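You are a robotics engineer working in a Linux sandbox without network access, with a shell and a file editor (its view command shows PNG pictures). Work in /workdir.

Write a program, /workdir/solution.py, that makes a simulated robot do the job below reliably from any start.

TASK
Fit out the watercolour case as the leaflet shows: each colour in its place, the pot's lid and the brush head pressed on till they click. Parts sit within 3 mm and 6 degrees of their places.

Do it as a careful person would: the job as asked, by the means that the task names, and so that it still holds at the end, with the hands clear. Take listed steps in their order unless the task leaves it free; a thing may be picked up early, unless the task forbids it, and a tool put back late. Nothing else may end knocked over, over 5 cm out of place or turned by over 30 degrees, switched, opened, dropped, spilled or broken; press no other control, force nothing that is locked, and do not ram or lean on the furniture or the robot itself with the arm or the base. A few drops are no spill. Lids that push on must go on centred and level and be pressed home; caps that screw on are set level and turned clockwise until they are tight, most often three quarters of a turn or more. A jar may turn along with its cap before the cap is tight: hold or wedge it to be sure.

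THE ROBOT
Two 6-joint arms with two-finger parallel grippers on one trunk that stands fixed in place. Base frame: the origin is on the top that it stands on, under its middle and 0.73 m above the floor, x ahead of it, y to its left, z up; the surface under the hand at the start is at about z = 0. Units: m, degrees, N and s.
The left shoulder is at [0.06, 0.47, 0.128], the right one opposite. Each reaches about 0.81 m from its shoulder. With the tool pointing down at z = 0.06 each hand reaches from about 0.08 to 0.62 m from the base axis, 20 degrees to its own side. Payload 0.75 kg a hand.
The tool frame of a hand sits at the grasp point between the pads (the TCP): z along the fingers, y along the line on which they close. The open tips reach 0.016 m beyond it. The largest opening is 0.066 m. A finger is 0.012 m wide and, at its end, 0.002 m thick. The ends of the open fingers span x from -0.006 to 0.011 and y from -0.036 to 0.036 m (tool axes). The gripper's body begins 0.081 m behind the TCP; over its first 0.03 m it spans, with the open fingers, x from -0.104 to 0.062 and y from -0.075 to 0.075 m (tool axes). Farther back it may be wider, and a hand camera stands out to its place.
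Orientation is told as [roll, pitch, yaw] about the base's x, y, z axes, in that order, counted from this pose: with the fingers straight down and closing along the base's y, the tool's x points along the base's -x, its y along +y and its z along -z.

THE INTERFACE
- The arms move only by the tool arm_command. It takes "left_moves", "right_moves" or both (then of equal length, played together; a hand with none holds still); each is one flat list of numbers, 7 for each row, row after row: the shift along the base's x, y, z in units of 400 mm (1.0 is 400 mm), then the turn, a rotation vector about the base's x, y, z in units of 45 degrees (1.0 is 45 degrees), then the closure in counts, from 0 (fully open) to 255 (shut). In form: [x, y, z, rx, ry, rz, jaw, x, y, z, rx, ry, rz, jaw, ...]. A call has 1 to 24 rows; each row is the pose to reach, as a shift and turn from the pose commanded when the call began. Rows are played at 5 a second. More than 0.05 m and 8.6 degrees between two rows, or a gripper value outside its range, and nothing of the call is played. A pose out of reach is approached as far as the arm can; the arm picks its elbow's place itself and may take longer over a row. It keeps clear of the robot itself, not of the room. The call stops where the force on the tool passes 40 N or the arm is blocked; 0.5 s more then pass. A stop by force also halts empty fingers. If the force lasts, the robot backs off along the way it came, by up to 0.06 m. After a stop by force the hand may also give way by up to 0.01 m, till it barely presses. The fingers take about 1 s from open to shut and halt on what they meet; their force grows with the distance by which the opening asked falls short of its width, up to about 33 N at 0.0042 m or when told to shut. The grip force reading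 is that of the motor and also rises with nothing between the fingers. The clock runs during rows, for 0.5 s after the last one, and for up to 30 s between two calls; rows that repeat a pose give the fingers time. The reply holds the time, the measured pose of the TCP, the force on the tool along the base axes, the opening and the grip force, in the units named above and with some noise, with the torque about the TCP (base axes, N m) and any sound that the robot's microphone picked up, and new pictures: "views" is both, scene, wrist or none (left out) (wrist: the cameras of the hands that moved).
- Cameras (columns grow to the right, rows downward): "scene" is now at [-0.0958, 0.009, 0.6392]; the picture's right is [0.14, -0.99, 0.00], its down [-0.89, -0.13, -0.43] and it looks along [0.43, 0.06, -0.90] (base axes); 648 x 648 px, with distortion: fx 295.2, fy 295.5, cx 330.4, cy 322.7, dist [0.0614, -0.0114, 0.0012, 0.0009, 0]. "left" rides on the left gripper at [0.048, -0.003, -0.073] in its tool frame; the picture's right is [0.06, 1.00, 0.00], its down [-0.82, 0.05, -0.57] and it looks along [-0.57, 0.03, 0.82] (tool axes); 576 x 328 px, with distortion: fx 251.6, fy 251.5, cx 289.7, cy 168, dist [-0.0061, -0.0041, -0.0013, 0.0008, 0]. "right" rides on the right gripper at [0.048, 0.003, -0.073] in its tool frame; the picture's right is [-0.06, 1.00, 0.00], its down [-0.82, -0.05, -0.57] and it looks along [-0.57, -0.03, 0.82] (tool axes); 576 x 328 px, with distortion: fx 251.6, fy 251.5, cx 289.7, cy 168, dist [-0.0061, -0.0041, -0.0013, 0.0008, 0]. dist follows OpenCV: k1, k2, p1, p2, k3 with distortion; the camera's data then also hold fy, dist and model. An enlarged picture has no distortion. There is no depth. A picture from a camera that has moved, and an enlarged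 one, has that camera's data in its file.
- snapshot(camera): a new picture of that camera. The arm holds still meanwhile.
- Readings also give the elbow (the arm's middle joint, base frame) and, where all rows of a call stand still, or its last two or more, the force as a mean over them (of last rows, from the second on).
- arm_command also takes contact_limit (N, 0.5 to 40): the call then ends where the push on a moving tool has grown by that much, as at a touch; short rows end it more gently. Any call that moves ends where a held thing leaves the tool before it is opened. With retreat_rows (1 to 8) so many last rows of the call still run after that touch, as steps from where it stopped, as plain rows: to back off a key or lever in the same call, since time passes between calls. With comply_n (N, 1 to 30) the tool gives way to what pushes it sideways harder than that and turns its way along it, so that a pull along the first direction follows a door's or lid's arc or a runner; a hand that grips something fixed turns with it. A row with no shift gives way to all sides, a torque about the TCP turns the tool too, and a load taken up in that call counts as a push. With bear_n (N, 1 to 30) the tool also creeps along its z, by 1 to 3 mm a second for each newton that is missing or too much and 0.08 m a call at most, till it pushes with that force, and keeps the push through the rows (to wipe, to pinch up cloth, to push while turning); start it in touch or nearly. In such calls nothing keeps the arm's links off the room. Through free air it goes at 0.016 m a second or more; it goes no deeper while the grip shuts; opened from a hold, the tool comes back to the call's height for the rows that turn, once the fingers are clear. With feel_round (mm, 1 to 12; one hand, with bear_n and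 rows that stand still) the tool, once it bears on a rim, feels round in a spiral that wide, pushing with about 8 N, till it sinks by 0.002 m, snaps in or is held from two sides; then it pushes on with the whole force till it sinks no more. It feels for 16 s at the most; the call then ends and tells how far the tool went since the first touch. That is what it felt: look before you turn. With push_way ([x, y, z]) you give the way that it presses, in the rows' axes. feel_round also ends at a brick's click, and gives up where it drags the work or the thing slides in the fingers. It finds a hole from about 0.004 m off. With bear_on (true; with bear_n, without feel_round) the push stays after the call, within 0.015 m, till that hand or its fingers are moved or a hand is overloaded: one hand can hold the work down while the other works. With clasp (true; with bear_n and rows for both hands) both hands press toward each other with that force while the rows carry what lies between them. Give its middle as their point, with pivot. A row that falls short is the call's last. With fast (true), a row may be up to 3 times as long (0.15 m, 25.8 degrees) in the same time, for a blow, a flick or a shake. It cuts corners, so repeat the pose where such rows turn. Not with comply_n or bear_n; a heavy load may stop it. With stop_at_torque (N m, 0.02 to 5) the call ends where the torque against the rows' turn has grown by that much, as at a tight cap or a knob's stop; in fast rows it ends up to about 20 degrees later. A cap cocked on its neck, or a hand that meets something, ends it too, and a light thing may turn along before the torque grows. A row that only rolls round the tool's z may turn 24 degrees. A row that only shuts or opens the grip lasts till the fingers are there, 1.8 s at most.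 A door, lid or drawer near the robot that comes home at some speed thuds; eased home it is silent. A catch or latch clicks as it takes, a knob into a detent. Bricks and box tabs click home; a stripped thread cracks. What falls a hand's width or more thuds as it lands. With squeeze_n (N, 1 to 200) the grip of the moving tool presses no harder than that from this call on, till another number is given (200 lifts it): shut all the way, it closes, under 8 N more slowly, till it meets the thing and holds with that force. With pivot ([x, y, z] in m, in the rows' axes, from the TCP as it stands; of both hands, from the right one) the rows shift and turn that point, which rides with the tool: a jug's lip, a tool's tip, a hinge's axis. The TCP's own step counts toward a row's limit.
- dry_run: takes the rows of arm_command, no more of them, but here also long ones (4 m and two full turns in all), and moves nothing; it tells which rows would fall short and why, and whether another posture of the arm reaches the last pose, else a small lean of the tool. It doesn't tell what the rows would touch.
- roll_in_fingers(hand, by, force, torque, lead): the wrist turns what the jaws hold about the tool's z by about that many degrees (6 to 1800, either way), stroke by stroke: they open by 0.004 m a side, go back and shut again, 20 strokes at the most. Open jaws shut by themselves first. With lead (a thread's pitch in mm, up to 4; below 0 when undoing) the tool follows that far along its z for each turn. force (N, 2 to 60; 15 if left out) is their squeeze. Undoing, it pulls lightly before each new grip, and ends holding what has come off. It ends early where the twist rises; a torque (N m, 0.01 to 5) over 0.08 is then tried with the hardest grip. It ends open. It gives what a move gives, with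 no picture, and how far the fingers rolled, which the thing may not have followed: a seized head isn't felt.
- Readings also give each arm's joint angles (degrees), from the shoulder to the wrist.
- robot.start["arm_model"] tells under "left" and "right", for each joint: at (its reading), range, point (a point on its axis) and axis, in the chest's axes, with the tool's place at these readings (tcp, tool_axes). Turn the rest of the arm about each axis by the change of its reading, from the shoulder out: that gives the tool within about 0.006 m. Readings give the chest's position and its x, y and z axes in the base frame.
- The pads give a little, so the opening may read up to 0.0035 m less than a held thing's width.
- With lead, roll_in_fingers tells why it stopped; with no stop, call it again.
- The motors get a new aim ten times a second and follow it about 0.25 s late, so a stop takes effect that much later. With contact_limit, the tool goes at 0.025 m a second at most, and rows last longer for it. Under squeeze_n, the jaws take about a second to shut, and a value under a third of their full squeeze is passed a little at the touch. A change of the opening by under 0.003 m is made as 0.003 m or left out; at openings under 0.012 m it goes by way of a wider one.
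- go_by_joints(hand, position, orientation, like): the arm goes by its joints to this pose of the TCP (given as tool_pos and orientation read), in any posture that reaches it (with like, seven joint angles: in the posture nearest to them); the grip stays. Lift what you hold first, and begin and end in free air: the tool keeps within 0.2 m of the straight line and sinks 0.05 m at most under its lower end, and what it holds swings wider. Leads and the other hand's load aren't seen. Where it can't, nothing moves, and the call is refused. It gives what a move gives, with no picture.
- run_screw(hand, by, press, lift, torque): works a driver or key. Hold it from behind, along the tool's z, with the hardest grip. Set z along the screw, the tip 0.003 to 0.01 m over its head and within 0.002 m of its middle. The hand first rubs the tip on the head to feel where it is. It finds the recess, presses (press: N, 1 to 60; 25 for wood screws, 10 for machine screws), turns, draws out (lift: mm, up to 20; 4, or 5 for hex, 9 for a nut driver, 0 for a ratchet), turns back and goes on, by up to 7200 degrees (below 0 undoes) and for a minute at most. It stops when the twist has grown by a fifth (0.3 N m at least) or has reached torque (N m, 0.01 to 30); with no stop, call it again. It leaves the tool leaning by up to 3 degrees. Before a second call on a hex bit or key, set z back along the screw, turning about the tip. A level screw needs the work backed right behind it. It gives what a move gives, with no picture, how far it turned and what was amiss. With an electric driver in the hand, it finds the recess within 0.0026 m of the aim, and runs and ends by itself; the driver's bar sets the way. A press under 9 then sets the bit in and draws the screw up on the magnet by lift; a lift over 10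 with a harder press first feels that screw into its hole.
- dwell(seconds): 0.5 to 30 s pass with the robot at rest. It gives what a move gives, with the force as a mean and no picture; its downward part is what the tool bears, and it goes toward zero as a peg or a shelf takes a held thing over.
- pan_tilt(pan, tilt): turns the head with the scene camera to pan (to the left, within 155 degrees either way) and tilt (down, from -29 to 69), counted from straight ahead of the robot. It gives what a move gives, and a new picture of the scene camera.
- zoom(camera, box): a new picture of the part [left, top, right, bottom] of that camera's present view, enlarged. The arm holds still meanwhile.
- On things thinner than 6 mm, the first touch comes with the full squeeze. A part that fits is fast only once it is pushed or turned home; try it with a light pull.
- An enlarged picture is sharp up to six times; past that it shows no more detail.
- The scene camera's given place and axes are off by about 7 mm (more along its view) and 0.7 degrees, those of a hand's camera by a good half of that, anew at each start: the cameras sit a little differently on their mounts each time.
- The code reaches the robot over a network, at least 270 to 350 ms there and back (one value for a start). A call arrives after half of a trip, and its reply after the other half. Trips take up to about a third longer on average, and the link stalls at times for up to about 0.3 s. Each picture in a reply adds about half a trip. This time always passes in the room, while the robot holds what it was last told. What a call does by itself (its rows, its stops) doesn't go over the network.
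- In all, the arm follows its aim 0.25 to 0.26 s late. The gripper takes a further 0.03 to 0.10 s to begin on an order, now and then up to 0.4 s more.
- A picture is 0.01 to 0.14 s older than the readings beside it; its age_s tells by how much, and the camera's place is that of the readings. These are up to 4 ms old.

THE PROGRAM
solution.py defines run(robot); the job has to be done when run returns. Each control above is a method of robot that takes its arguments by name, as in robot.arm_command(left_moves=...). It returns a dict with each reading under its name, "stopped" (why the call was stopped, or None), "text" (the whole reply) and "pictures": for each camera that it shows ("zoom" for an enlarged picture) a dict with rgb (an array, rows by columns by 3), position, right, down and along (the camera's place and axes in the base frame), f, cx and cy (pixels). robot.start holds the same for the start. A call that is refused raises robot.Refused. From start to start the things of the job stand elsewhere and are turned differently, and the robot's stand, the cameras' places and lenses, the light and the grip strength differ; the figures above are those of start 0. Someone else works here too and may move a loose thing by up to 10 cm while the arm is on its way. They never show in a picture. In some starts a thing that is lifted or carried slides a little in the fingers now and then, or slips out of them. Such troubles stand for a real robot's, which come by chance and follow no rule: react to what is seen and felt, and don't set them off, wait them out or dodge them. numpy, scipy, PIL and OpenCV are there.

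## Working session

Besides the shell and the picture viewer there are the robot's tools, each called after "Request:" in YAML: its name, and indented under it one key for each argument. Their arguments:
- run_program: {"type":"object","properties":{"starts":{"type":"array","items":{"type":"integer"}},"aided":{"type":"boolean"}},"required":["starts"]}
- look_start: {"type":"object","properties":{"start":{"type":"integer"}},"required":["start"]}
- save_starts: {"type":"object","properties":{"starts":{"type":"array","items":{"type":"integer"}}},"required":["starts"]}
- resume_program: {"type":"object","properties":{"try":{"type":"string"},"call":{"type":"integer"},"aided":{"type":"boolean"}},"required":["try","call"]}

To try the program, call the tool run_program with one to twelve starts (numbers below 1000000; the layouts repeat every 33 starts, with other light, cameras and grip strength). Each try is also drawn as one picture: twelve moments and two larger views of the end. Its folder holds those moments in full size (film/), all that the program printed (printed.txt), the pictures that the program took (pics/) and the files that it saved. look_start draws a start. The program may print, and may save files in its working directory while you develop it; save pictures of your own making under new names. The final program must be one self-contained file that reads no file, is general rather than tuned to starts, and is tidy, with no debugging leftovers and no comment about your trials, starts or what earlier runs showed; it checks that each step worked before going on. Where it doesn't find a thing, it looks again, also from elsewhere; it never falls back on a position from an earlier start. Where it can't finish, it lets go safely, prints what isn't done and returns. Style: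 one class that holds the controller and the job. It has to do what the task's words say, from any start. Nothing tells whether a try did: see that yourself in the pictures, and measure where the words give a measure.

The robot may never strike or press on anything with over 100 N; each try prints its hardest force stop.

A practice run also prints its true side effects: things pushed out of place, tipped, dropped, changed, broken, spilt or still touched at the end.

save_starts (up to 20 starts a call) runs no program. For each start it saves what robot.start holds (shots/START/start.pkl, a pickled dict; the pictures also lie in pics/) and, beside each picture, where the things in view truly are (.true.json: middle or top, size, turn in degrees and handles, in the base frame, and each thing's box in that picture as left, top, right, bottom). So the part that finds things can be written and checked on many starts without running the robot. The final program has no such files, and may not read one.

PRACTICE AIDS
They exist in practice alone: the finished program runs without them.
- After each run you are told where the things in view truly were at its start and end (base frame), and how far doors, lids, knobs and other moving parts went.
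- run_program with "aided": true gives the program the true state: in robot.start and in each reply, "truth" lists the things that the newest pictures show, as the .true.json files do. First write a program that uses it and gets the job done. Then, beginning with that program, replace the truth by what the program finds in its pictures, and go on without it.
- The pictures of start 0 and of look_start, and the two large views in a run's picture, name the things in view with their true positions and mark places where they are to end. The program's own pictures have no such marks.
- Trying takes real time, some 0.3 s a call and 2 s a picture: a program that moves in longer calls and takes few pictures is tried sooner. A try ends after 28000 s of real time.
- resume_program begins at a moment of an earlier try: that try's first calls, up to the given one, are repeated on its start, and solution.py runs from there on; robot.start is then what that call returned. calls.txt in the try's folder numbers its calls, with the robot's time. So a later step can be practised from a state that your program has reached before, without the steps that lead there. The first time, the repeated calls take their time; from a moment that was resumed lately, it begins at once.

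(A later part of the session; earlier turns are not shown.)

View /tmp/a.png

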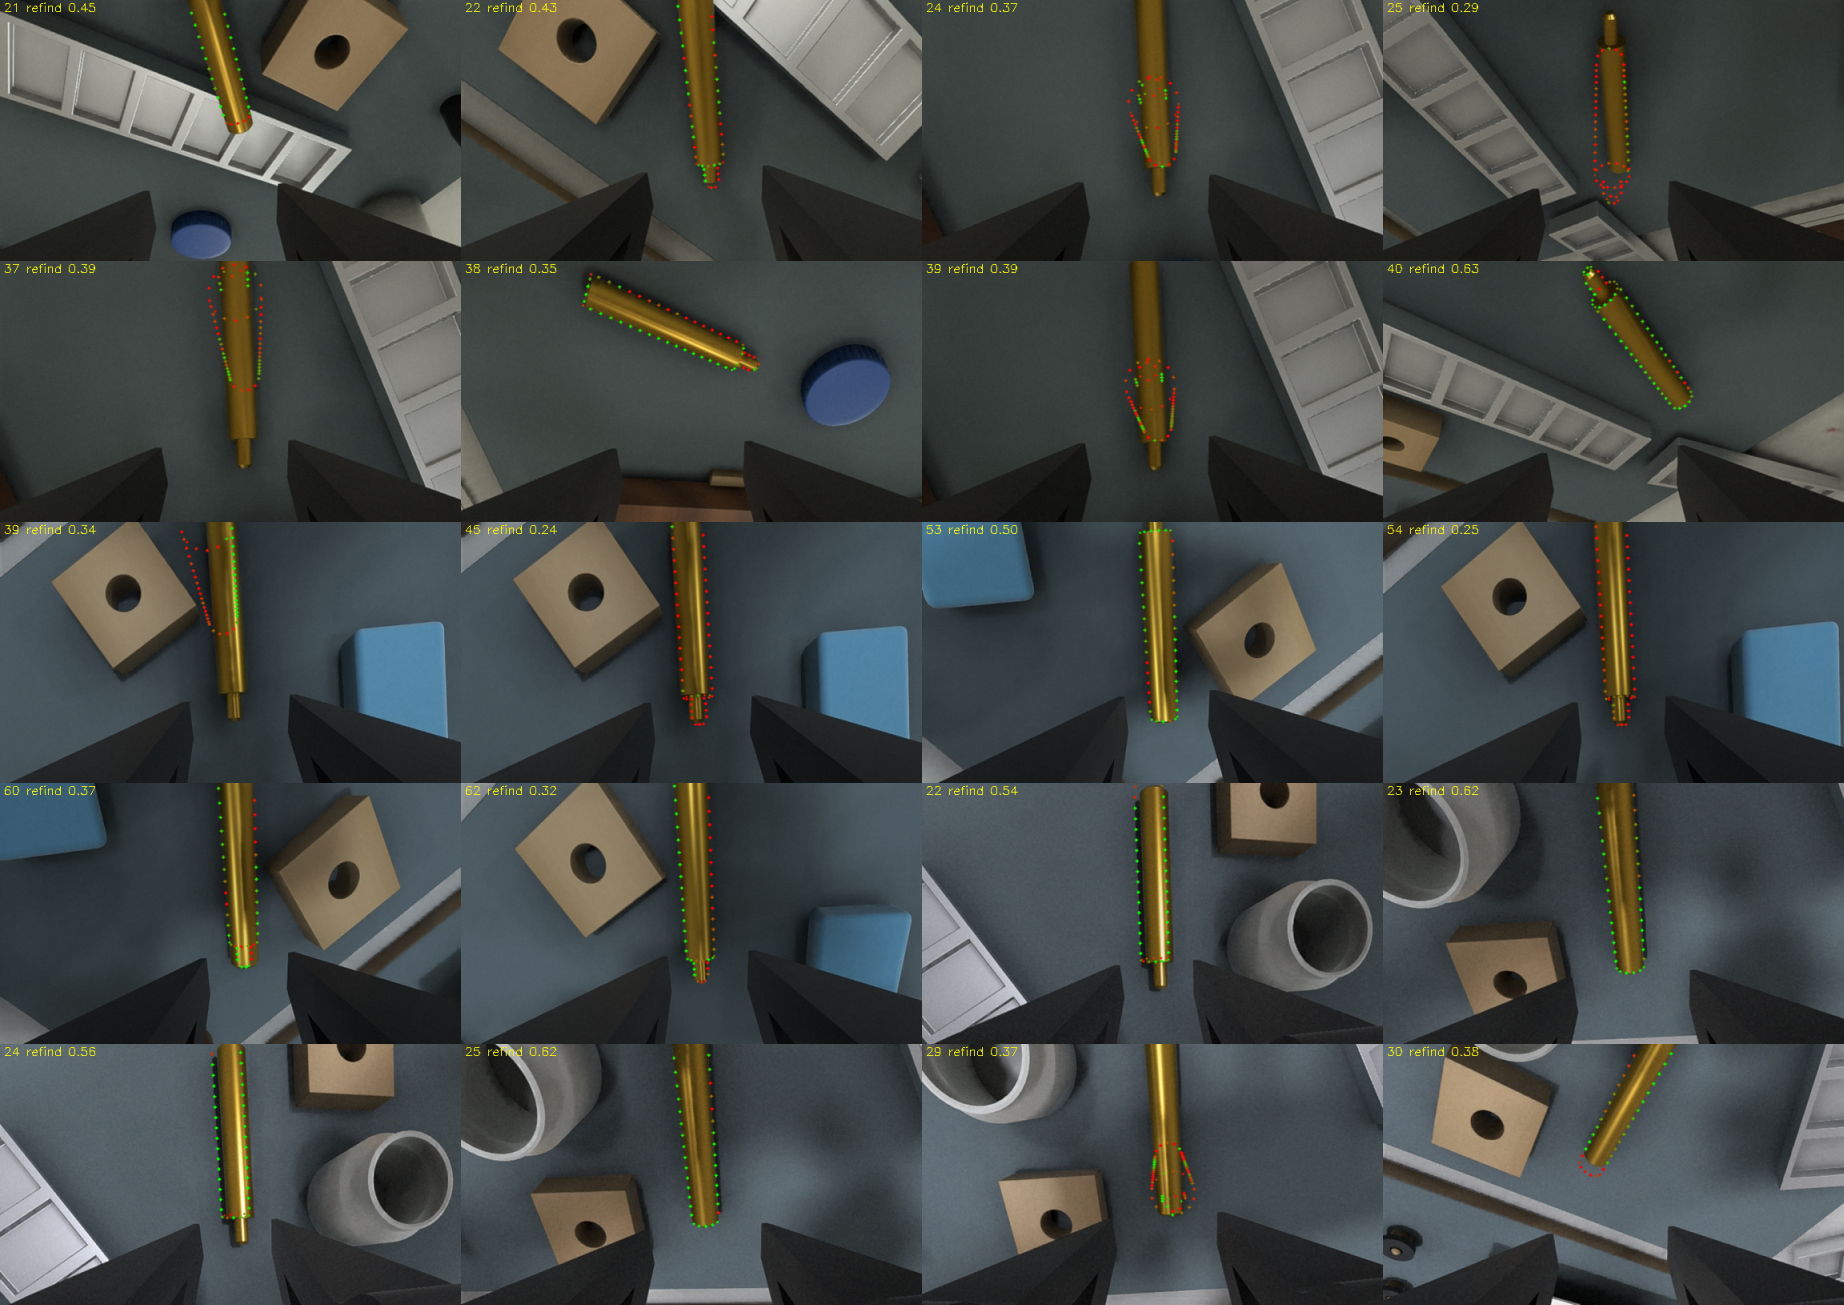

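```bash
cd /workdir; ls; wc -l src/*.py main.py; cat solution.py | head -20; cat dev/sol_dev.py
```

```text
__pycache__
build.sh
dev
main.py
mont.py
pics
runs
shots
solution.py
src
start0
   151 src/a_geom.py
   227 src/b_shapes.py
   291 src/c_vision.py
   115 src/d_gripper.py
   257 src/e_job.py
   228 src/f_detect.py
   128 src/g_plan.py
    64 src/h_calibrate.py
   276 src/i_handle.py
   161 src/j_run.py
     3 src/z_run.py
  1904 main.py
  3805 total
import sys
sys.path.insert(0,'/workdir');sys.path.insert(0,'/workdir/dev')
from devjob import *
def run(robot):
    J=Dev(robot);J.limit=7;J.most=11;J.tip=20;J.only=['brush handle','brush head'];J.drop=['handle','head'];J.go()
import sys
sys.path.insert(0,'/workdir');sys.path.insert(0,'/workdir/dev')
from devjob import *
def run(robot):
    J=Dev(robot);J.limit=8;J.go()
```

```bash
cd /workdir; cat src/i_handle.py
```

```text
    # ------------------------------------------------------------ handling

    def look_at(self, arm, model, pose, margin):
        """A hand view of a model at a pose, with a level margin around it."""
        corners = grid((-1, 1), (-1, 1), (-1, 1)) * (model.half + margin * (1 - pose[2, :3] ** 2))
        return self.balance(self.hand_view(arm, carry(pose, corners)), arm.name)

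    def refind(self, arm, thing):
        """Measures a loose thing with the hand camera; tells whether it is near where it was last seen."""
        model, others = thing.shape, [other for other in self.things if other is not thing]
        view = self.look_at(arm, model, thing.pose, 22)
        poses = [thing.pose, *lookalikes(model, thing.pose)]
        if model is PAN:
            poses.append(thing.pose @ turn(X, np.pi))
        seen = best_of(self.examine(view, model, pose, others, 10) for pose in poses)
        if seen.score < model.sure + 0.1 or not lies_flat(seen.pose):
            spots = self.candidates(view, model, thing.pose[:3, 3], 20)
            seen = best_of([seen, self.examine(view, model, levelled(seen.pose), others),
                            *self.detect(spots, model, 1, others)])
        thing.score = seen.score
        if not is_likely(seen):
            return False
        if model is PAN:
            self.read_paint(view, thing, seen, others)
        thing.pose = nearest_twin(model, seen.pose, thing.pose)
        return True

    def read_paint(self, view, pan, seen, others):
        """Adds to what is known of a pan's paint; the paint's outline also tells which face has it."""
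        reverse = self.examine(view, PAN, seen.pose @ turn(X, np.pi), others)
        if abs(unit((view.pose - seen.pose)[:3, 3]) @ seen.pose[:3, 2]) > 0.6:
            seen.paints += 12 * np.clip([[-1], [1]] * np.array(seen.match - reverse.match), 0, 0.2)
        if seen.pose[:3, 2] @ pan.pose[:3, 2] < 0:
            turn_over(seen)
        pan.paints = np.minimum(pan.paints, pan.paints[::-1] + 1.5) + seen.paints

    def approach(self, thing, plan):
        """Brings the hand before a thing and looks at it."""
        arm, tool, obstacles = plan.arm, thing.pose @ plan.grasp, self.obstacles(thing)
        opening = next((opening for opening in np.minimum(plan.width + np.array([18, 13]), FULL_OPENING)
                        if clearance(tool[None], gripper_points(opening), obstacles) > 2), plan.width + 8)
        self.make_room(arm)
        self.grip(arm, opening)
        is_long = np.abs(thing.pose[:2, :3] * thing.shape.half).max() > 27
        back = (60 if is_long else 32) + self.standing_out(thing.shape, plan.grasp)
        self.travel(arm, tool @ shift(-back * Z))
        if not self.refind(arm, thing):
            self.in_vain.append(tool)
            raise RuntimeError("the %s is not where it was" % thing.shape.name)
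        thing.looks += 1

    def standing_out(self, model, grasp):
        """How far a gripped thing reaches up between the fingers."""
        points = carry(inverse(grasp), model.hull)
        return -points[np.abs(points[:, 0]) < 14, 2].min()

    def take(self, thing, plan):
        """Grips a thing and lifts it."""
        arm, tool = plan.arm, thing.pose @ plan.grasp
        self.reach(arm, tool @ shift(-(5 + self.standing_out(thing.shape, plan.grasp)) * Z), 1.3)
        self.reach(arm, tool, 1.0, 6, 4)
        self.move(arm, arm.q)
        self.grip(arm, 0, squeeze_n=thing.shape.squeeze)
        off = gap(inverse(self.tool(arm)) @ thing.pose, inverse(plan.grasp))
        arm.grasp = inverse(nudged(inverse(plan.grasp), off * [1, 0, 1, 0, 1, 0]))
        arm.held, arm.width, thing.looks = thing, plan.width, 0
        if not plan.width - 7 < arm.opening < plan.width + 2.5:
            raise RuntimeError("the fingers closed to %.0f mm on the %s" % (arm.opening, thing.shape.name))
        self.reach(arm, shift(30 * Z) @ self.tool(arm), 5, 10)

    def measure_grasp(self, arm, others=()):
        """Finds how the held thing sits between the fingers."""
        thing = arm.held
        view = self.look_at(arm, thing.shape, self.tool(arm) @ inverse(arm.grasp), 12)
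        tool = self.tool(arm)
        before = thing.pose = tool @ inverse(arm.grasp)
        for extent, roll, pitch, depth in ((8, 2, 15, 6), (3, 1.5, 5, 3)):
            turns = spin(tool, grid((-roll, 0, roll), np.linspace(-pitch, pitch, 9), [0]))
            starts = [*matches(view, thing, extent, turns, np.linspace(-depth, depth, 5), others, 3),
                      *shift(spin(tool, grid((-1.5, 1.5), [0], (-1.5, 1.5)))) @ thing.pose, thing.pose]
            fit_best(view, thing, starts, [(thing, leeway((1.5, 0.5, 1), (0.7, 3, 0.7), tool))], others)
            if thing.match > 0.55 and apart(thing.pose, before) < 2:
                break
        if thing.match < 0.3:
            raise RuntimeError("the %s is not seen in the hand" % thing.shape.name)
        thing.pose = nearest_twin(thing.shape, thing.pose, before)
        arm.grasp = inverse(thing.pose) @ tool

    def register(self, arm, place):
        """Corrects the arm's calibration, for the moment, on what the hand camera shows around a place."""
        seat = self.seat(place)
        view = self.look_at(arm, place.shape, seat, 45)
        if arm.held:
            arm.held.pose = self.tool(arm) @ inverse(arm.grasp)
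        priors = [(self.case, None)]
        for other in self.places:
            beside = other.shape is PAN and other.thing and 10 < apart(self.seat(other), seat) < 30
            if other is place.base or beside:
                other.thing.pose = self.seat(other)
                degrees = (0.2, 0.2, 0.5) if other.shape is CARRIER else 1
                priors.append((other.thing, leeway((0.8, 0.8, 0.3), degrees)))
        latest, view.pose = view.pose, inverse(arm.drift) @ view.pose
        starts = [latest, view.pose]
        for thing, _ in priors:
            found = matches(view, thing, 9, grid([0], [0], (-1, 0, 1)), (-4, -2, 0, 2, 4), self.things, 3)
            starts += [*(thing.pose @ inverse(found) @ view.pose)]
        if place.shape.name in ("dish", "block"):
            priors += [(carrier, None) for carrier in self.supports()[2:]]
        fit_best(view, view, starts, priors, self.things, leeway((3, 3, 1.2), (0.25, 0.25, 0.7)))
        arm.drift = view.pose @ inverse(latest) @ arm.drift

    def seat(self, place):
        return place.base.thing.pose @ place.seat

    def lower(self, arm, goal, height):
        """Lowers the held thing, as far as it goes, to a height above a pose; returns its height."""
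        self.move(arm, self.joints(arm, shift(height * Z) @ goal @ arm.grasp), 2.5, free=False)
        return self.height(arm, goal)

    def height(self, arm, goal):
        return (self.tool(arm) @ inverse(arm.grasp) - goal)[2, 3]

    def pushing_aim(self, arm, goal, force):
        """Joint aims under which the soft arm pushes the held thing straight down toward a pose."""
        q = self.joints(arm, shift(self.height(arm, goal) * Z) @ goal @ arm.grasp)
        give = -self.slopes(arm, inverse(arm.grasp))[2] / STIFFNESS
        return q + lead(q, np.array([0, 0.9, 0.9, 0, 0, 0])) + arm.bias + force * give

    def press(self, arm, goal):
        """Presses the held thing home, harder by steps, till it has clicked."""
        for force in range(6, 48, 4):
            if arm.clicked or arm.force[2] > 33:
                break
            if self.height(arm, goal) < -4:
                raise RuntimeError("the %s has missed its seat" % arm.held.shape.name)
            self.play(arm, np.linspace(arm.aim, self.pushing_aim(arm, goal, force), 3)[[1, 2, 2]])

    def let_go(self, arm):
        thing, width = arm.held, max(arm.opening, arm.width)
        self.move(arm, arm.q, free=False)
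        thing.pose, arm.held = self.tool(arm) @ inverse(arm.grasp), None
        self.grip(arm, width + 8)
        back = self.standing_out(thing.shape, arm.grasp)
        self.reach(arm, self.tool(arm) @ shift(-(back + 6) * Z), 3, 8, 2)
        self.reach(arm, self.tool(arm) @ shift(-30 * Z), 5, 20, 2)

    def put_down(self, arm, goal):
        """Sets the held thing down on a free spot."""
        self.travel(arm, shift(18 * Z) @ goal @ arm.grasp)
        self.measure_grasp(arm)
        self.reach(arm, shift(6 * Z) @ goal @ arm.grasp, 1.5)
        for height in (-3, -6, -9):
            if self.lower(arm, goal, height) > height + 2:
                break
        thing = arm.held
        self.let_go(arm)
        thing.pose = shift((goal - thing.pose)[2, 3] * Z) @ thing.pose

    def aim_at(self, arm, place, goal):
        """Looks at the held thing and at its place; returns the pose that it is to have there."""
        self.measure_grasp(arm)
        self.register(arm, place)
        goal = nearest_twin(place.shape, self.seat(place), goal)
        tool = (goal @ arm.grasp)[None]
        room = clearance(tool, gripper_points(arm.width + 6), self.obstacles(arm.held))
        if room[0] < -2 or np.isinf(self.strain(arm, tool)[0]):
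            raise RuntimeError("the %s sits badly in the hand" % place.name)
        return goal

    def plunge(self, arm, goal, place):
        """Lines the held thing up over the rim of its seat and dips it in by the shoulder."""
        rim = shift(place.depth * Z) @ goal
        if self.height(arm, rim) < 1.5:
            self.move(arm, self.swung(arm, arm.q, 4.5 - self.height(arm, rim)), 2.5, free=False)
        above = self.swung(arm, self.joints(arm, rim @ arm.grasp), np.clip(self.height(arm, rim), 2.5, 4.5))
        self.reach(arm, self.tool(arm, above), 0.4 + 0.2 * place.play, tries=6, upright=0.25)
        self.move(arm, self.swung(arm, arm.q, -4 - self.height(arm, rim)), 2.5, free=False)

    def rub(self, arm, goal, radius, centre):
        """Slides the held thing round on the rim, by the wrist alone, so that it can drop in.

        Returns the centre for the next round, which makes up for where this one has ended.
        """
        model = arm.held.shape
        foot = shift(-model.half[2] * Z)
        radii = radius + np.r_[-1.2, np.linspace(-0.7, 0, 16), -radius * np.array([0.3, 0.6, 1])]
        angles = np.arange(len(radii)) * np.pi / 4
        spiral = centre + turn(Z, angles)[:, :2, 0] * radii[:, None]
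        aims = np.tile(self.pushing_aim(arm, goal, 3.5), (len(radii), 1))
        aims[:, 3:5] += spiral @ np.linalg.inv(self.slopes(arm, inverse(arm.grasp) @ foot)[:2, 3:5]).T
        aims[:, 5] += (model is CARRIER) * 0.4 * DEG * radii * np.sin(1.5 * angles)
        self.play(arm, aims)
        astray = ((self.tool(arm) @ inverse(arm.grasp) - goal) @ foot)[:2, 3]
        return np.clip(centre - 0.7 * astray, -2.5, 2.5)

    def has_entered(self, arm, goal, place):
        return self.height(arm, goal) < place.depth - (2.7 if place.shape is CARRIER else 2)

    def push_home(self, arm, goal, place):
        """Takes the held thing down into the seat that it has entered; tells whether it gets there."""
        may_cock = place.shape.is_round and not place.snaps
        if may_cock:
            self.measure_grasp(arm, [self.case])
        for height in np.arange(place.depth - 7, -5, -4):
            if self.height(arm, goal) < 0.8 or self.lower(arm, goal, height) > height + 4:
                break
        if place.snaps:
            self.press(arm, goal)
            return arm.clicked or self.height(arm, goal) < 1
        if may_cock:
            self.measure_grasp(arm, [self.case])
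        lean = angle_between((self.tool(arm) @ inverse(arm.grasp))[:3, 2], goal[:3, 2])
        return self.height(arm, goal) < 3 and lean < 4 * DEG

    def put_in(self, arm, goal, place):
        """Puts the held thing into its place, by what the hand camera shows of both.

        Each failed attempt corrects the aim. The height at which the thing met the rim tells an
        error along the line of sight, and a thing that was half over its seat has tipped toward it.
        """
        self.travel(arm, shift((place.depth + 20) * Z) @ goal @ arm.grasp)
        goal = self.aim_at(arm, place, goal)
        self.reach(arm, shift((place.depth + 6) * Z) @ goal @ arm.grasp, 1.5)
        arm.clicked, correction, centre = False, np.zeros(3), np.zeros(2)
        for attempt in range(8):
            before, goal = arm.grasp, self.aim_at(arm, place, goal)
            tipped = spin(goal @ before @ inverse(arm.grasp), Z) * [1, 1, 0]
            if attempt and np.linalg.norm(tipped) * place.shape.half[:2].max() > 1:
                correction = correction + 1.2 * unit(tipped)
            scatter = (attempt > 1) * self.random.uniform(-1, 1, 6) * [1.2, 1.2, 0, 0, 0, 0.5 * DEG]
            goal = shift(correction) @ nudged(goal, scatter)
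            if not self.has_entered(arm, goal, place):
                self.plunge(arm, goal, place)
            if not self.has_entered(arm, goal, place):
                sight = (self.tool(arm) @ arm.mount - goal)[:3, 3] - (place.depth - place.shape.half[2]) * Z
                step = 0.7 * np.clip(self.height(arm, goal) - place.depth + 0.2, -1, 2) * sight / sight[2]
                correction, goal = correction + step, shift(step) @ goal
            for radius in (2.2, 3, 3.8, 4.6)[:attempt + 3]:
                if not self.has_entered(arm, goal, place):
                    centre = self.rub(arm, goal, radius, centre)
            if self.has_entered(arm, goal, place):
                if self.push_home(arm, goal, place):
                    place.clicked = arm.clicked
                    return self.let_go(arm)
                self.reach(arm, shift((place.depth + 6) * Z) @ goal @ arm.grasp, 1.5, 5)
        raise RuntimeError("the %s doesn't go in" % place.name)

    def sits(self, view, thing, place):
        """Measures a thing near a place, and tells whether it sits in it."""
        expected, others = thing.pose, self.things
        seat = nearest_twin(thing.shape, self.seat(place), expected)
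        starts = [*matches(view, thing, 5, others=others, count=2), expected, seat, *cocked(place, seat)]
        fit_best(view, thing, starts, [(thing, leeway((2, 2, 1), (1.5, 1.5, 3)))], others)
        if thing.match < 0.5:
            thing.pose = expected
            return False
        if place.shape is PAN:
            misfits = paint_misfits(view, thing, others)
            thing.paints = thing.paints + misfits
            if max(misfits[0, place.paint], thing.paints[0, place.paint] - thing.paints.min()) > 1.5:
                return False
        off = gap(nearest_twin(thing.shape, thing.pose, seat), seat) / (1 + place.snaps)
        proud = off[2] > min(0.3 + place.depth / 3, 2.4)
        if proud or np.linalg.norm(off[:2]) > 2.2 or np.linalg.norm(off[3:]) > 4 * DEG:
            return False
        thing.pose = self.seat(place)
        return True

    def check(self, arm, thing, place):
        """Looks whether a thing sits in its place, and notes the place as filled or vacant."""
        self.register(arm, place)
        view = self.look_at(arm, thing.shape, self.seat(place), 15)
        done = self.sits(view, thing, place) and (place.clicked or not place.snaps)
        place.thing = thing if done else None
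        return done
```

```bash
cd /workdir; cp dev/sol_037.py solution.py; cat src/j_run.py src/f_detect.py
```

```text
    # ------------------------------------------------------------ the job

    def loose(self):
        """The parts that are not in their places."""
        settled = [self.board, self.case] + [place.thing for place in self.places]
        return [thing for thing in self.things
                if thing.shape is not STAND and all(thing is not other for other in settled)]

    def choose(self, place):
        """The loose thing that belongs in a place, if it has been found."""
        loose = [thing for thing in self.loose() if thing.shape is place.shape]
        if place.shape is not PAN or not loose:
            return min(loose, key=lambda thing: apart(thing.pose, self.seat(place)), default=None)
        vacant = [other.paint for other in self.places if other.shape is PAN and not other.thing]
        misfits = np.array([thing.paints.min(0)[vacant] for thing in loose])
        for row, column in zip(*linear_sum_assignment(misfits)):
            rivals = np.sum(misfits[row] < misfits[row, column] + 1) - 1
            if vacant[column] == place.paint and (len(loose) == len(vacant) or not rivals):
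                if loose[row].paints[:, place.paint].argmin():
                    turn_over(loose[row])
                return loose[row]
        return None

    def nearest_to(self, thing, pose, room):
        """The loose thing that comes nearest to this one at a pose, if it leaves less than room."""
        hull = np.pad(thing.shape.hull, ((0, 0), (0, 1)))
        near = [(clearance(pose[None], hull, [other])[0], other)
                for other in self.loose() if other is not thing]
        least, other = min(near, key=lambda entry: entry[0], default=(room, None))
        return other if least < room else None

    def advance(self, place):
        """Makes one transfer: of the part that belongs in a place, or of one that is in its way."""
        if not self.choose(place):
            self.look_around(place)
        thing, seat = self.choose(place), self.seat(place)
        variety = np.clip(place.tries - 2, 0, 6)
        place.tries += 1
        plan = self.plan(thing, seat, variety)
        blocker = self.nearest_to(thing, seat, 1 if plan else 25)
        if not plan and not blocker:
            blocker = self.nearest_to(thing, thing.pose, 25)
        if blocker:
            thing, plan = blocker, self.plan(blocker, None, variety)
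        if not plan:
            raise RuntimeError("the fingers can't get at the %s" % place.name)
        planned = thing.pose
        self.approach(thing, plan)
        mistaken = not blocker and self.choose(place) is not thing
        shifted, turned = np.linalg.norm(gap(thing.pose, planned).reshape(2, 3), axis=1)
        if mistaken or shifted > 6 or turned > 6 * DEG * min(thing.looks, 4):
            return
        if not blocker and apart(thing.pose, seat) < 6 and self.check(plan.arm, thing, place):
            return
        self.take(thing, plan)
        if plan.final:
            self.put_in(plan.arm, plan.goal, place)
            self.check(plan.arm, thing, place)
        else:
            self.put_down(plan.arm, plan.goal)

    def free_hand(self, arm, gently=True):
        """Gets a hand clear after a step went wrong, and sets down what it still holds."""
        self.play(arm, np.array([arm.aim] * 4))
        if arm.held and arm.opening > arm.width - 7:
            if gently:
                self.rise(arm, 25)
                arm.held.pose = self.tool(arm) @ inverse(arm.grasp)
                self.put_down(arm, self.plan_rest(arm))
            else:
                self.let_go(arm)
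        arm.held = None
        self.grip(arm, min(arm.opening + 9, FULL_OPENING))
        self.rise(arm, 40)

    def recover(self):
        """Frees the hands, and looks at everything anew."""
        for attempt in range(5):
            try:
                for arm in self.arms:
                    if not arm.parked:
                        self.free_hand(arm, gently=attempt < 3)
                return self.survey()
            except self.troubles as trouble:
                self.note(trouble)
        raise RuntimeError("the hands can't get clear")

    def succeeds(self, step, *arguments):
        """Takes a step of the job, and recovers if it goes wrong."""
        try:
            step(*arguments)
            return True
        except self.troubles as trouble:
            self.note(trouble)
            self.recover()
            return False

    def fill(self, place):
        """Makes a few transfers toward filling a place."""
        for _ in range(4):
            due = place.base.thing and not place.thing and self.time < TIME_LIMIT
            if not due or not self.succeeds(self.advance, place):
                break

    def check_closely(self, place):
        """Takes a hand camera to a filled place to check it anew."""
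        place.thing.pose = self.seat(place)
        arm = self.view_from_side(place.thing.pose[:3, 3], 150)
        if arm:
            self.check(arm, place.thing, place)

    def review(self):
        """Looks over the case, first with the scene camera, and reopens the places that are wrong."""
        self.make_room(None)
        self.follow_case()
        filled = [place for place in self.places if place.thing]
        doubted = []
        for place in [place for place in filled if all(other.base is not place for other in filled)]:
            view = self.scene_view(self.seat(place)[:3, 3], place.shape.half.max() + 12)
            if not self.sits(self.balance(view, "scene"), place.thing, place):
                doubted.append(place)
        for place in doubted:
            self.check_closely(place)
        self.make_room(None)

    def note(self, trouble):
        print("Trying again:", trouble)

    def prepare(self):
        self.make_room(None)
        self.find_case()
        for arm in self.arms:
            self.calibrate(arm)
            self.park(arm)
        self.recover()

    def withdraw(self):
        """Lets go of everything and takes the hands away, as far as that can be done."""
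        for arm in self.arms:
            for gently in (True, False):
                try:
                    if self.case and not arm.parked:
                        self.free_hand(arm, gently)
                        self.park(arm)
                except self.troubles as trouble:
                    self.note(trouble)

    def run(self):
        try:
            self.prepare()
            for _ in range(4):
                for step in sorted({place.step for place in self.places}):
                    for place in 5 * [place for place in self.places if place.step == step]:
                        self.fill(place)
                if self.succeeds(self.review) and all(place.thing for place in self.places):
                    return print("The case is fitted out.")
        except self.troubles as trouble:
            print("Giving up:", trouble)
        self.withdraw()
        print("Not done:", ", ".join(place.name for place in self.places if not place.thing) or "anything")

    # ------------------------------------------------------------ finding parts

    def supports(self):
        return [self.board, self.case] + [place.thing for place in self.places
                                          if place.thing and place.shape is CARRIER]

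    def ground(self, points, margin=0.0):
        """Height of the table, the board, the case or a fitted carrier under these points."""
        height = np.zeros(points.shape[:-1])
        for thing in self.supports():
            local = spin(inverse(thing.pose), points - thing.pose[:3, 3])
            over = (np.abs(local[..., :2]) < thing.shape.half[:2] + margin).all(-1)
            height[over] = thing.pose[2, 3] + thing.shape.half[2]
        return height

    def balance(self, view, camera):
        """Works out how white looks in a view, from the table, the board and the case."""
        pixels = grid(*[np.linspace(5, size - 5, 20) for size in view.free.shape[::-1]])
        eye, pixels = view.pose[:3, 3], pixels[in_sight(view, pixels)]
        rays = spin(view.pose, np.column_stack([(pixels - view.centre) / view.f, np.ones(len(pixels))]))
        low, high = (eye + rays * (level - eye[2]) / rays[:, 2:] for level in (12, 39))
        height = np.where(self.ground(high) > 20, self.ground(high), self.ground(low))
        colours = np.array([np.ones(3), SLATE, WOOD, np.ones(3)])[np.digitize(height, (6, 20, 41))]
        ratios = sample(view.smooth, pixels) / colours + 1e-3
        on_table = (np.abs(carry(inverse(self.case.pose), low)[:, :2]) < (200, 460)).all(1)
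        ratios = ratios[on_table] if on_table.sum() > 60 else ratios
        cast = self.casts.setdefault(camera, np.median(ratios / ratios.mean(1, keepdims=True), 0))
        level = ratios.mean(1)
        plain = np.argsort((ratios / cast).std(1) / level)[:len(level) * 2 // 3]
        view.white = cast * np.percentile(level[plain], 70)
        rim = carry(self.board.pose, grid((-1, 1), (-1, 1), [1])[[0, 1, 3, 2, 0]] * BOARD.half)
        for a, b in zip(rim, rim[1:]):
            points = np.linspace(a, b, 80)
            points = points[(points - view.pose[:3, 3]) @ view.pose[:3, 2] > 40]
            cv2.polylines(view.free, [project(view, points).round().astype(np.int32)], False, 0, 6)
        return view

    def vacant_seats(self, model):
        return [self.seat(place) for place in self.places
                if place.shape is model and place.base.thing and not place.thing]

    def settle(self, view, thing):
        """Slides a thing along its line of sight to where it rests best; returns the misfit."""
        place = thing.pose[:3, 3]
        ray = place - view.pose[:3, 3]
        hull = spin(thing.pose, thing.shape.hull)
        lows = np.arange(0, 96.0)
        places = place + np.outer((lows - hull[:, 2].min() - place[2]) / ray[2], ray)
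        points = places[:, None] + hull
        sunk = (self.ground(points, -2) - points[..., 2]).max(1).clip(0)
        flat = lies_flat(thing.pose)
        if flat:
            misfit = sunk + (lows - self.ground(places, 1)).clip(0)
        else:
            clear = points[..., 2] - self.ground(points, 2)
            raised = hull[:, 2] > hull[:, 2].min() + 8
            misfit = sunk + clear.min(1).clip(0) + 0.6 * clear[:, raised].min(1).clip(0)
        for seat in self.vacant_seats(thing.shape):
            away = np.linalg.norm(places - seat[:3, 3] - (0 if flat else 3) * Z, axis=1)
            misfit = np.where(away < (2 if flat else 4), away / 20 - 0.2, misfit)
        thing.pose = rigid(thing.pose[:3, :3], places[np.argmin(misfit - 0.001 * lows)])
        return misfit.min()

    def candidates(self, view, model, centre, extent):
        """Spots at which the picture may show this model, each with a merit and some rough poses."""
        cell = 3.0 if model is CARRIER else 2.0
        poses = attitudes(model, cell)
        upright = poses[:, 2, 2] > 0.999
        blocks = int(np.ceil(extent * max(model.half[2], 7) / view.pose[2, 3] / cell / 0.9))
        spots = []
        for offset in grid(*[(np.arange(blocks) * 2 + 1 - blocks) * extent / blocks] * 2):
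            middle = np.r_[centre[:2] + offset, model.half[2]]
            middle[2] += max(8, self.ground(middle[None])[0] - 4)
            scores, shifts = search(view, model.edges, shift(middle) @ poses, shift(middle),
                                    extent / blocks + cell, cell)
            scores[upright] *= 1.1
            best = scores.max(0)
            for i, j in np.argwhere((best == cv2.dilate(best, np.ones((7, 7)))) & (best > 0.36)):
                near = np.s_[max(i - 3, 0):i + 4, max(j - 3, 0):j + 4]
                local = scores[(slice(None), *near)].reshape(len(poses), -1)
                top = np.r_[np.argmax(local.max(1) * upright), np.argsort(-local.max(1))[:32]]
                rough = shift(middle + shifts[near].reshape(-1, 3)[local[top].argmax(1)]) @ poses[top]
                merit = local[top].max(1) * colour_fit(view, model, rough)
                chosen = np.unique(np.r_[0, 1 + np.argsort(-merit[1:])[:5]])
                spots.append(SimpleNamespace(view=view, merit=merit.max(), place=rough[merit.argmax(), :3, 3],
                                             poses=rough[chosen[merit[chosen] > 0.7 * merit.max()]]))
        return [spot for spot in spots if spot.merit > 0.25]

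    def examine(self, view, model, pose, others, extent=3):
        """Refines a rough pose, and rates (.score) how well the picture shows the model there."""
        thing = SimpleNamespace(shape=model, pose=pose, view=view, looks=0)
        scale = pixels_per_mm(view, pose[:3, 3])
        if lies_flat(pose):
            prior, turns = leeway((5, 5, 1), (0.7, 0.7, 10)), grid([0], [0], (-6, -3, 0, 3, 6))
        else:
            step = min(5, 100 / model.half.max())
            prior, turns = leeway((5, 5, 1.5), 10), step * grid(*[range(-2, 3)] * 3)
        self.settle(view, thing)
        thing.pose = matches(view, thing, extent, turns, others=others)[0]
        fit(view, [(thing, prior)], others, reaches=(round(1.5 + scale), 3, 2))
        misfit = self.settle(view, thing)
        fit(view, [(thing, prior)], others, reaches=(round(2.2 + scale / 3), 3, 2, 2))
        thing.paints = paint_misfits(view, thing, others) if model is PAN else 0
        colour = colour_fit(view, model, thing.pose[None], others)[0]
        thing.score = (thing.match * colour * min(1, thing.share + 0.3) - 0.03 * misfit
                       + 0.06 * (pose[2, 2] > 0.999) - 0.04 * (pose[2, 2] < -0.1))
        return thing

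    def off_limits(self, place):
        """Whether a place lies off the table, in the leaflet or among the neighbour's work."""
        across = carry(inverse(self.case.pose), place[None])[0, 1]
        _, y, z = carry(inverse(self.leaflet.pose), place[None])[0]
        return not -428 < across < 505 or (abs(y) < LEAFLET.half[1] and z < LEAFLET.half[2] + 3)

    def may_be_cell(self, pan):
        """Whether a pan may be just an empty cell of a carrier, which looks grey or unpainted."""
        colourless = min(pan.paints.max(1).min(), pan.paints[:, list(PAINTS).index("grey")].min()) < 0.7
        expected = any(thing.shape is PAN and apart(thing.pose, pan.pose) < 15 for thing in self.earlier)
        return colourless and not expected and self.ground(pan.pose[None, :3, 3], 8)[0] > 41

    def overlaps(self, view, place, things):
        """Whether, in a view, one of these things takes up a place."""
        eye, supports = view.pose[:3, 3], self.supports()
        loose = [thing for thing in things if all(thing is not support for support in supports)]
        return (covered(place[None] + 10 * unit(place - eye), eye, loose)[0]
                or any(np.linalg.norm(thing.pose[:3, 3] - place) < 10 for thing in loose))

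    def detect(self, spots, model, count, others):
        """The things of this model at these spots that don't overlap any other, the best first."""
        examined, kept = [], []
        for spot in sorted(spots, key=lambda spot: -spot.merit):
            sure = [thing for thing in examined if thing.score > model.sure]
            if len(examined) > 4 * count + 3 or (len(sure) >= count and len(examined) > count + 1):
                break
            if self.off_limits(spot.place) or self.overlaps(spot.view, spot.place, others + sure):
                continue
            thing = best_of(self.examine(spot.view, model, pose, others) for pose in spot.poses)
            variants = lookalikes(model, thing.pose) + [levelled(thing.pose)] * (not lies_flat(thing.pose))
            thing = best_of([thing] + [self.examine(spot.view, model, pose, others) for pose in variants])
            if model is PAN and self.may_be_cell(thing):
                thing.score *= 0.5
            examined.append(thing)
        for thing in sorted(examined, key=lambda thing: -thing.score):
            if thing.score > 0.3 and not self.overlaps(thing.view, thing.pose[:3, 3], others + kept):
                kept.append(thing)
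        return kept

    def missing(self, model):
        """How many things of this model are still to be found."""
        wanted = max(1, sum(place.shape is model for place in self.places))
        return wanted - sum(thing.shape is model for thing in self.things)

    def collect(self, tiles, extent):
        """Adds the missing things that these (view, centre) pairs show; returns the doubtful ones.

        A tipped thing is harder to see: it counts as found if it is likely from two sides.
        """
        doubtful = []
        for model in [model for model in PARTS if self.missing(model)]:
            spots = [spot for view, centre in tiles
                     for spot in self.candidates(view, model, centre, extent)]
            for thing in self.detect(spots, model, self.missing(model), self.things):
                twice = thing.pose[2, 2] < 0.99 and any(
                    other.shape is model and is_likely(other) and apart(other.pose, thing.pose) < 5
                    for other in self.doubts)
                if thing.score + 0.12 * twice > model.sure and self.missing(model):
                    self.things.append(thing)
                else:
                    doubtful.append(thing)
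        self.doubts += doubtful
        return sorted(doubtful, key=lambda thing: -thing.score)

    def view_from_side(self, point, distance):
        """Aims a hand camera at a point, from a side that the scene camera misses; returns its arm."""
        away, choices = unit((point - self.scene_pose[:3, 3]) * [1, 1, 0]), []
        for arm in self.arms:
            tools = self.viewpoints(arm, point, distance)
            sides = unit((tools @ arm.mount)[:, :3, 3] - point) @ away
            costs = self.strain(arm, tools) + 8 * np.abs(sides - 0.4) + self.random.uniform(0, 3, len(tools))
            choices += zip(costs, [arm] * len(tools), tools)
        _, arm, tool = min(choices, key=lambda choice: choice[0], default=(None,) * 3)
        if arm:
            self.make_room(arm)
            self.grip(arm, FULL_OPENING)
            self.travel(arm, tool)
        return arm

    def inspect(self, point, distance, follow_up=True):
        """Looks for the missing things around a point, and more closely at what is likely."""
        arm = self.view_from_side(point, distance)
        if arm:
            view = self.hand_view(arm, point + 0.45 * distance * grid((-1, 1), (-1, 1), [0]))
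            for doubt in self.collect([(self.balance(view, arm.name), point)], 0.35 * distance)[:2]:
                if follow_up and is_likely(doubt) and self.missing(doubt.shape):
                    self.inspect(doubt.pose[:3, 3], 0.8 * distance, False)

    def scan(self, x, extent, ys):
        """Searches two rows of squares, x before and behind the case's middle, with the scene camera."""
        tiles = [(self.balance(self.scene_view(centre, (extent + 30, extent + 30, 0)), "scene"), centre)
                 for centre in carry(self.case.pose, grid((-x, x), ys, [-11]))]
        return self.collect(tiles, extent)

    def survey(self):
        """Finds the loose parts with the scene camera; the hands' cameras settle what is doubtful."""
        self.make_room(None)
        self.follow_case()
        self.earlier, self.doubts = self.loose(), []
        self.things = [self.board, self.case] + [place.thing for place in self.places if place.thing]
        doubtful = self.scan(135, 135, (-300, -30, 240, 430))
        if any(self.missing(place.shape) for place in self.places):
            doubtful += self.scan(320, 70, (-350, -210, -70, 70, 210, 350))
        for hint in self.earlier + sorted(doubtful, key=lambda thing: -thing.score)[:12]:
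            point = hint.pose[:3, 3]
            taken = any(apart(thing.pose, hint.pose) < 12 for thing in self.things)
            if hint.shape is not STAND and self.missing(hint.shape) and not taken:
                self.inspect(point, 260 if hint.shape is CARRIER else 190)

    def look_around(self, place):
        """Searches the whole work area with the hands' cameras for the part that belongs in a place."""
        spots = grid((-230, -115, 0, 115, 230), np.arange(460, -400, -120), [-11])
        spots[:, :2] += self.random.uniform(-25, 25, 2)
        side = 1 if place.shape is PAN else -1
        for point in carry(self.case.pose, spots[np.argsort(-side * spots[:, 1], kind="stable")]):
            self.inspect(point, 240)
            if self.choose(place):
                return
        raise RuntimeError("the %s is not to be found" % place.name)
```

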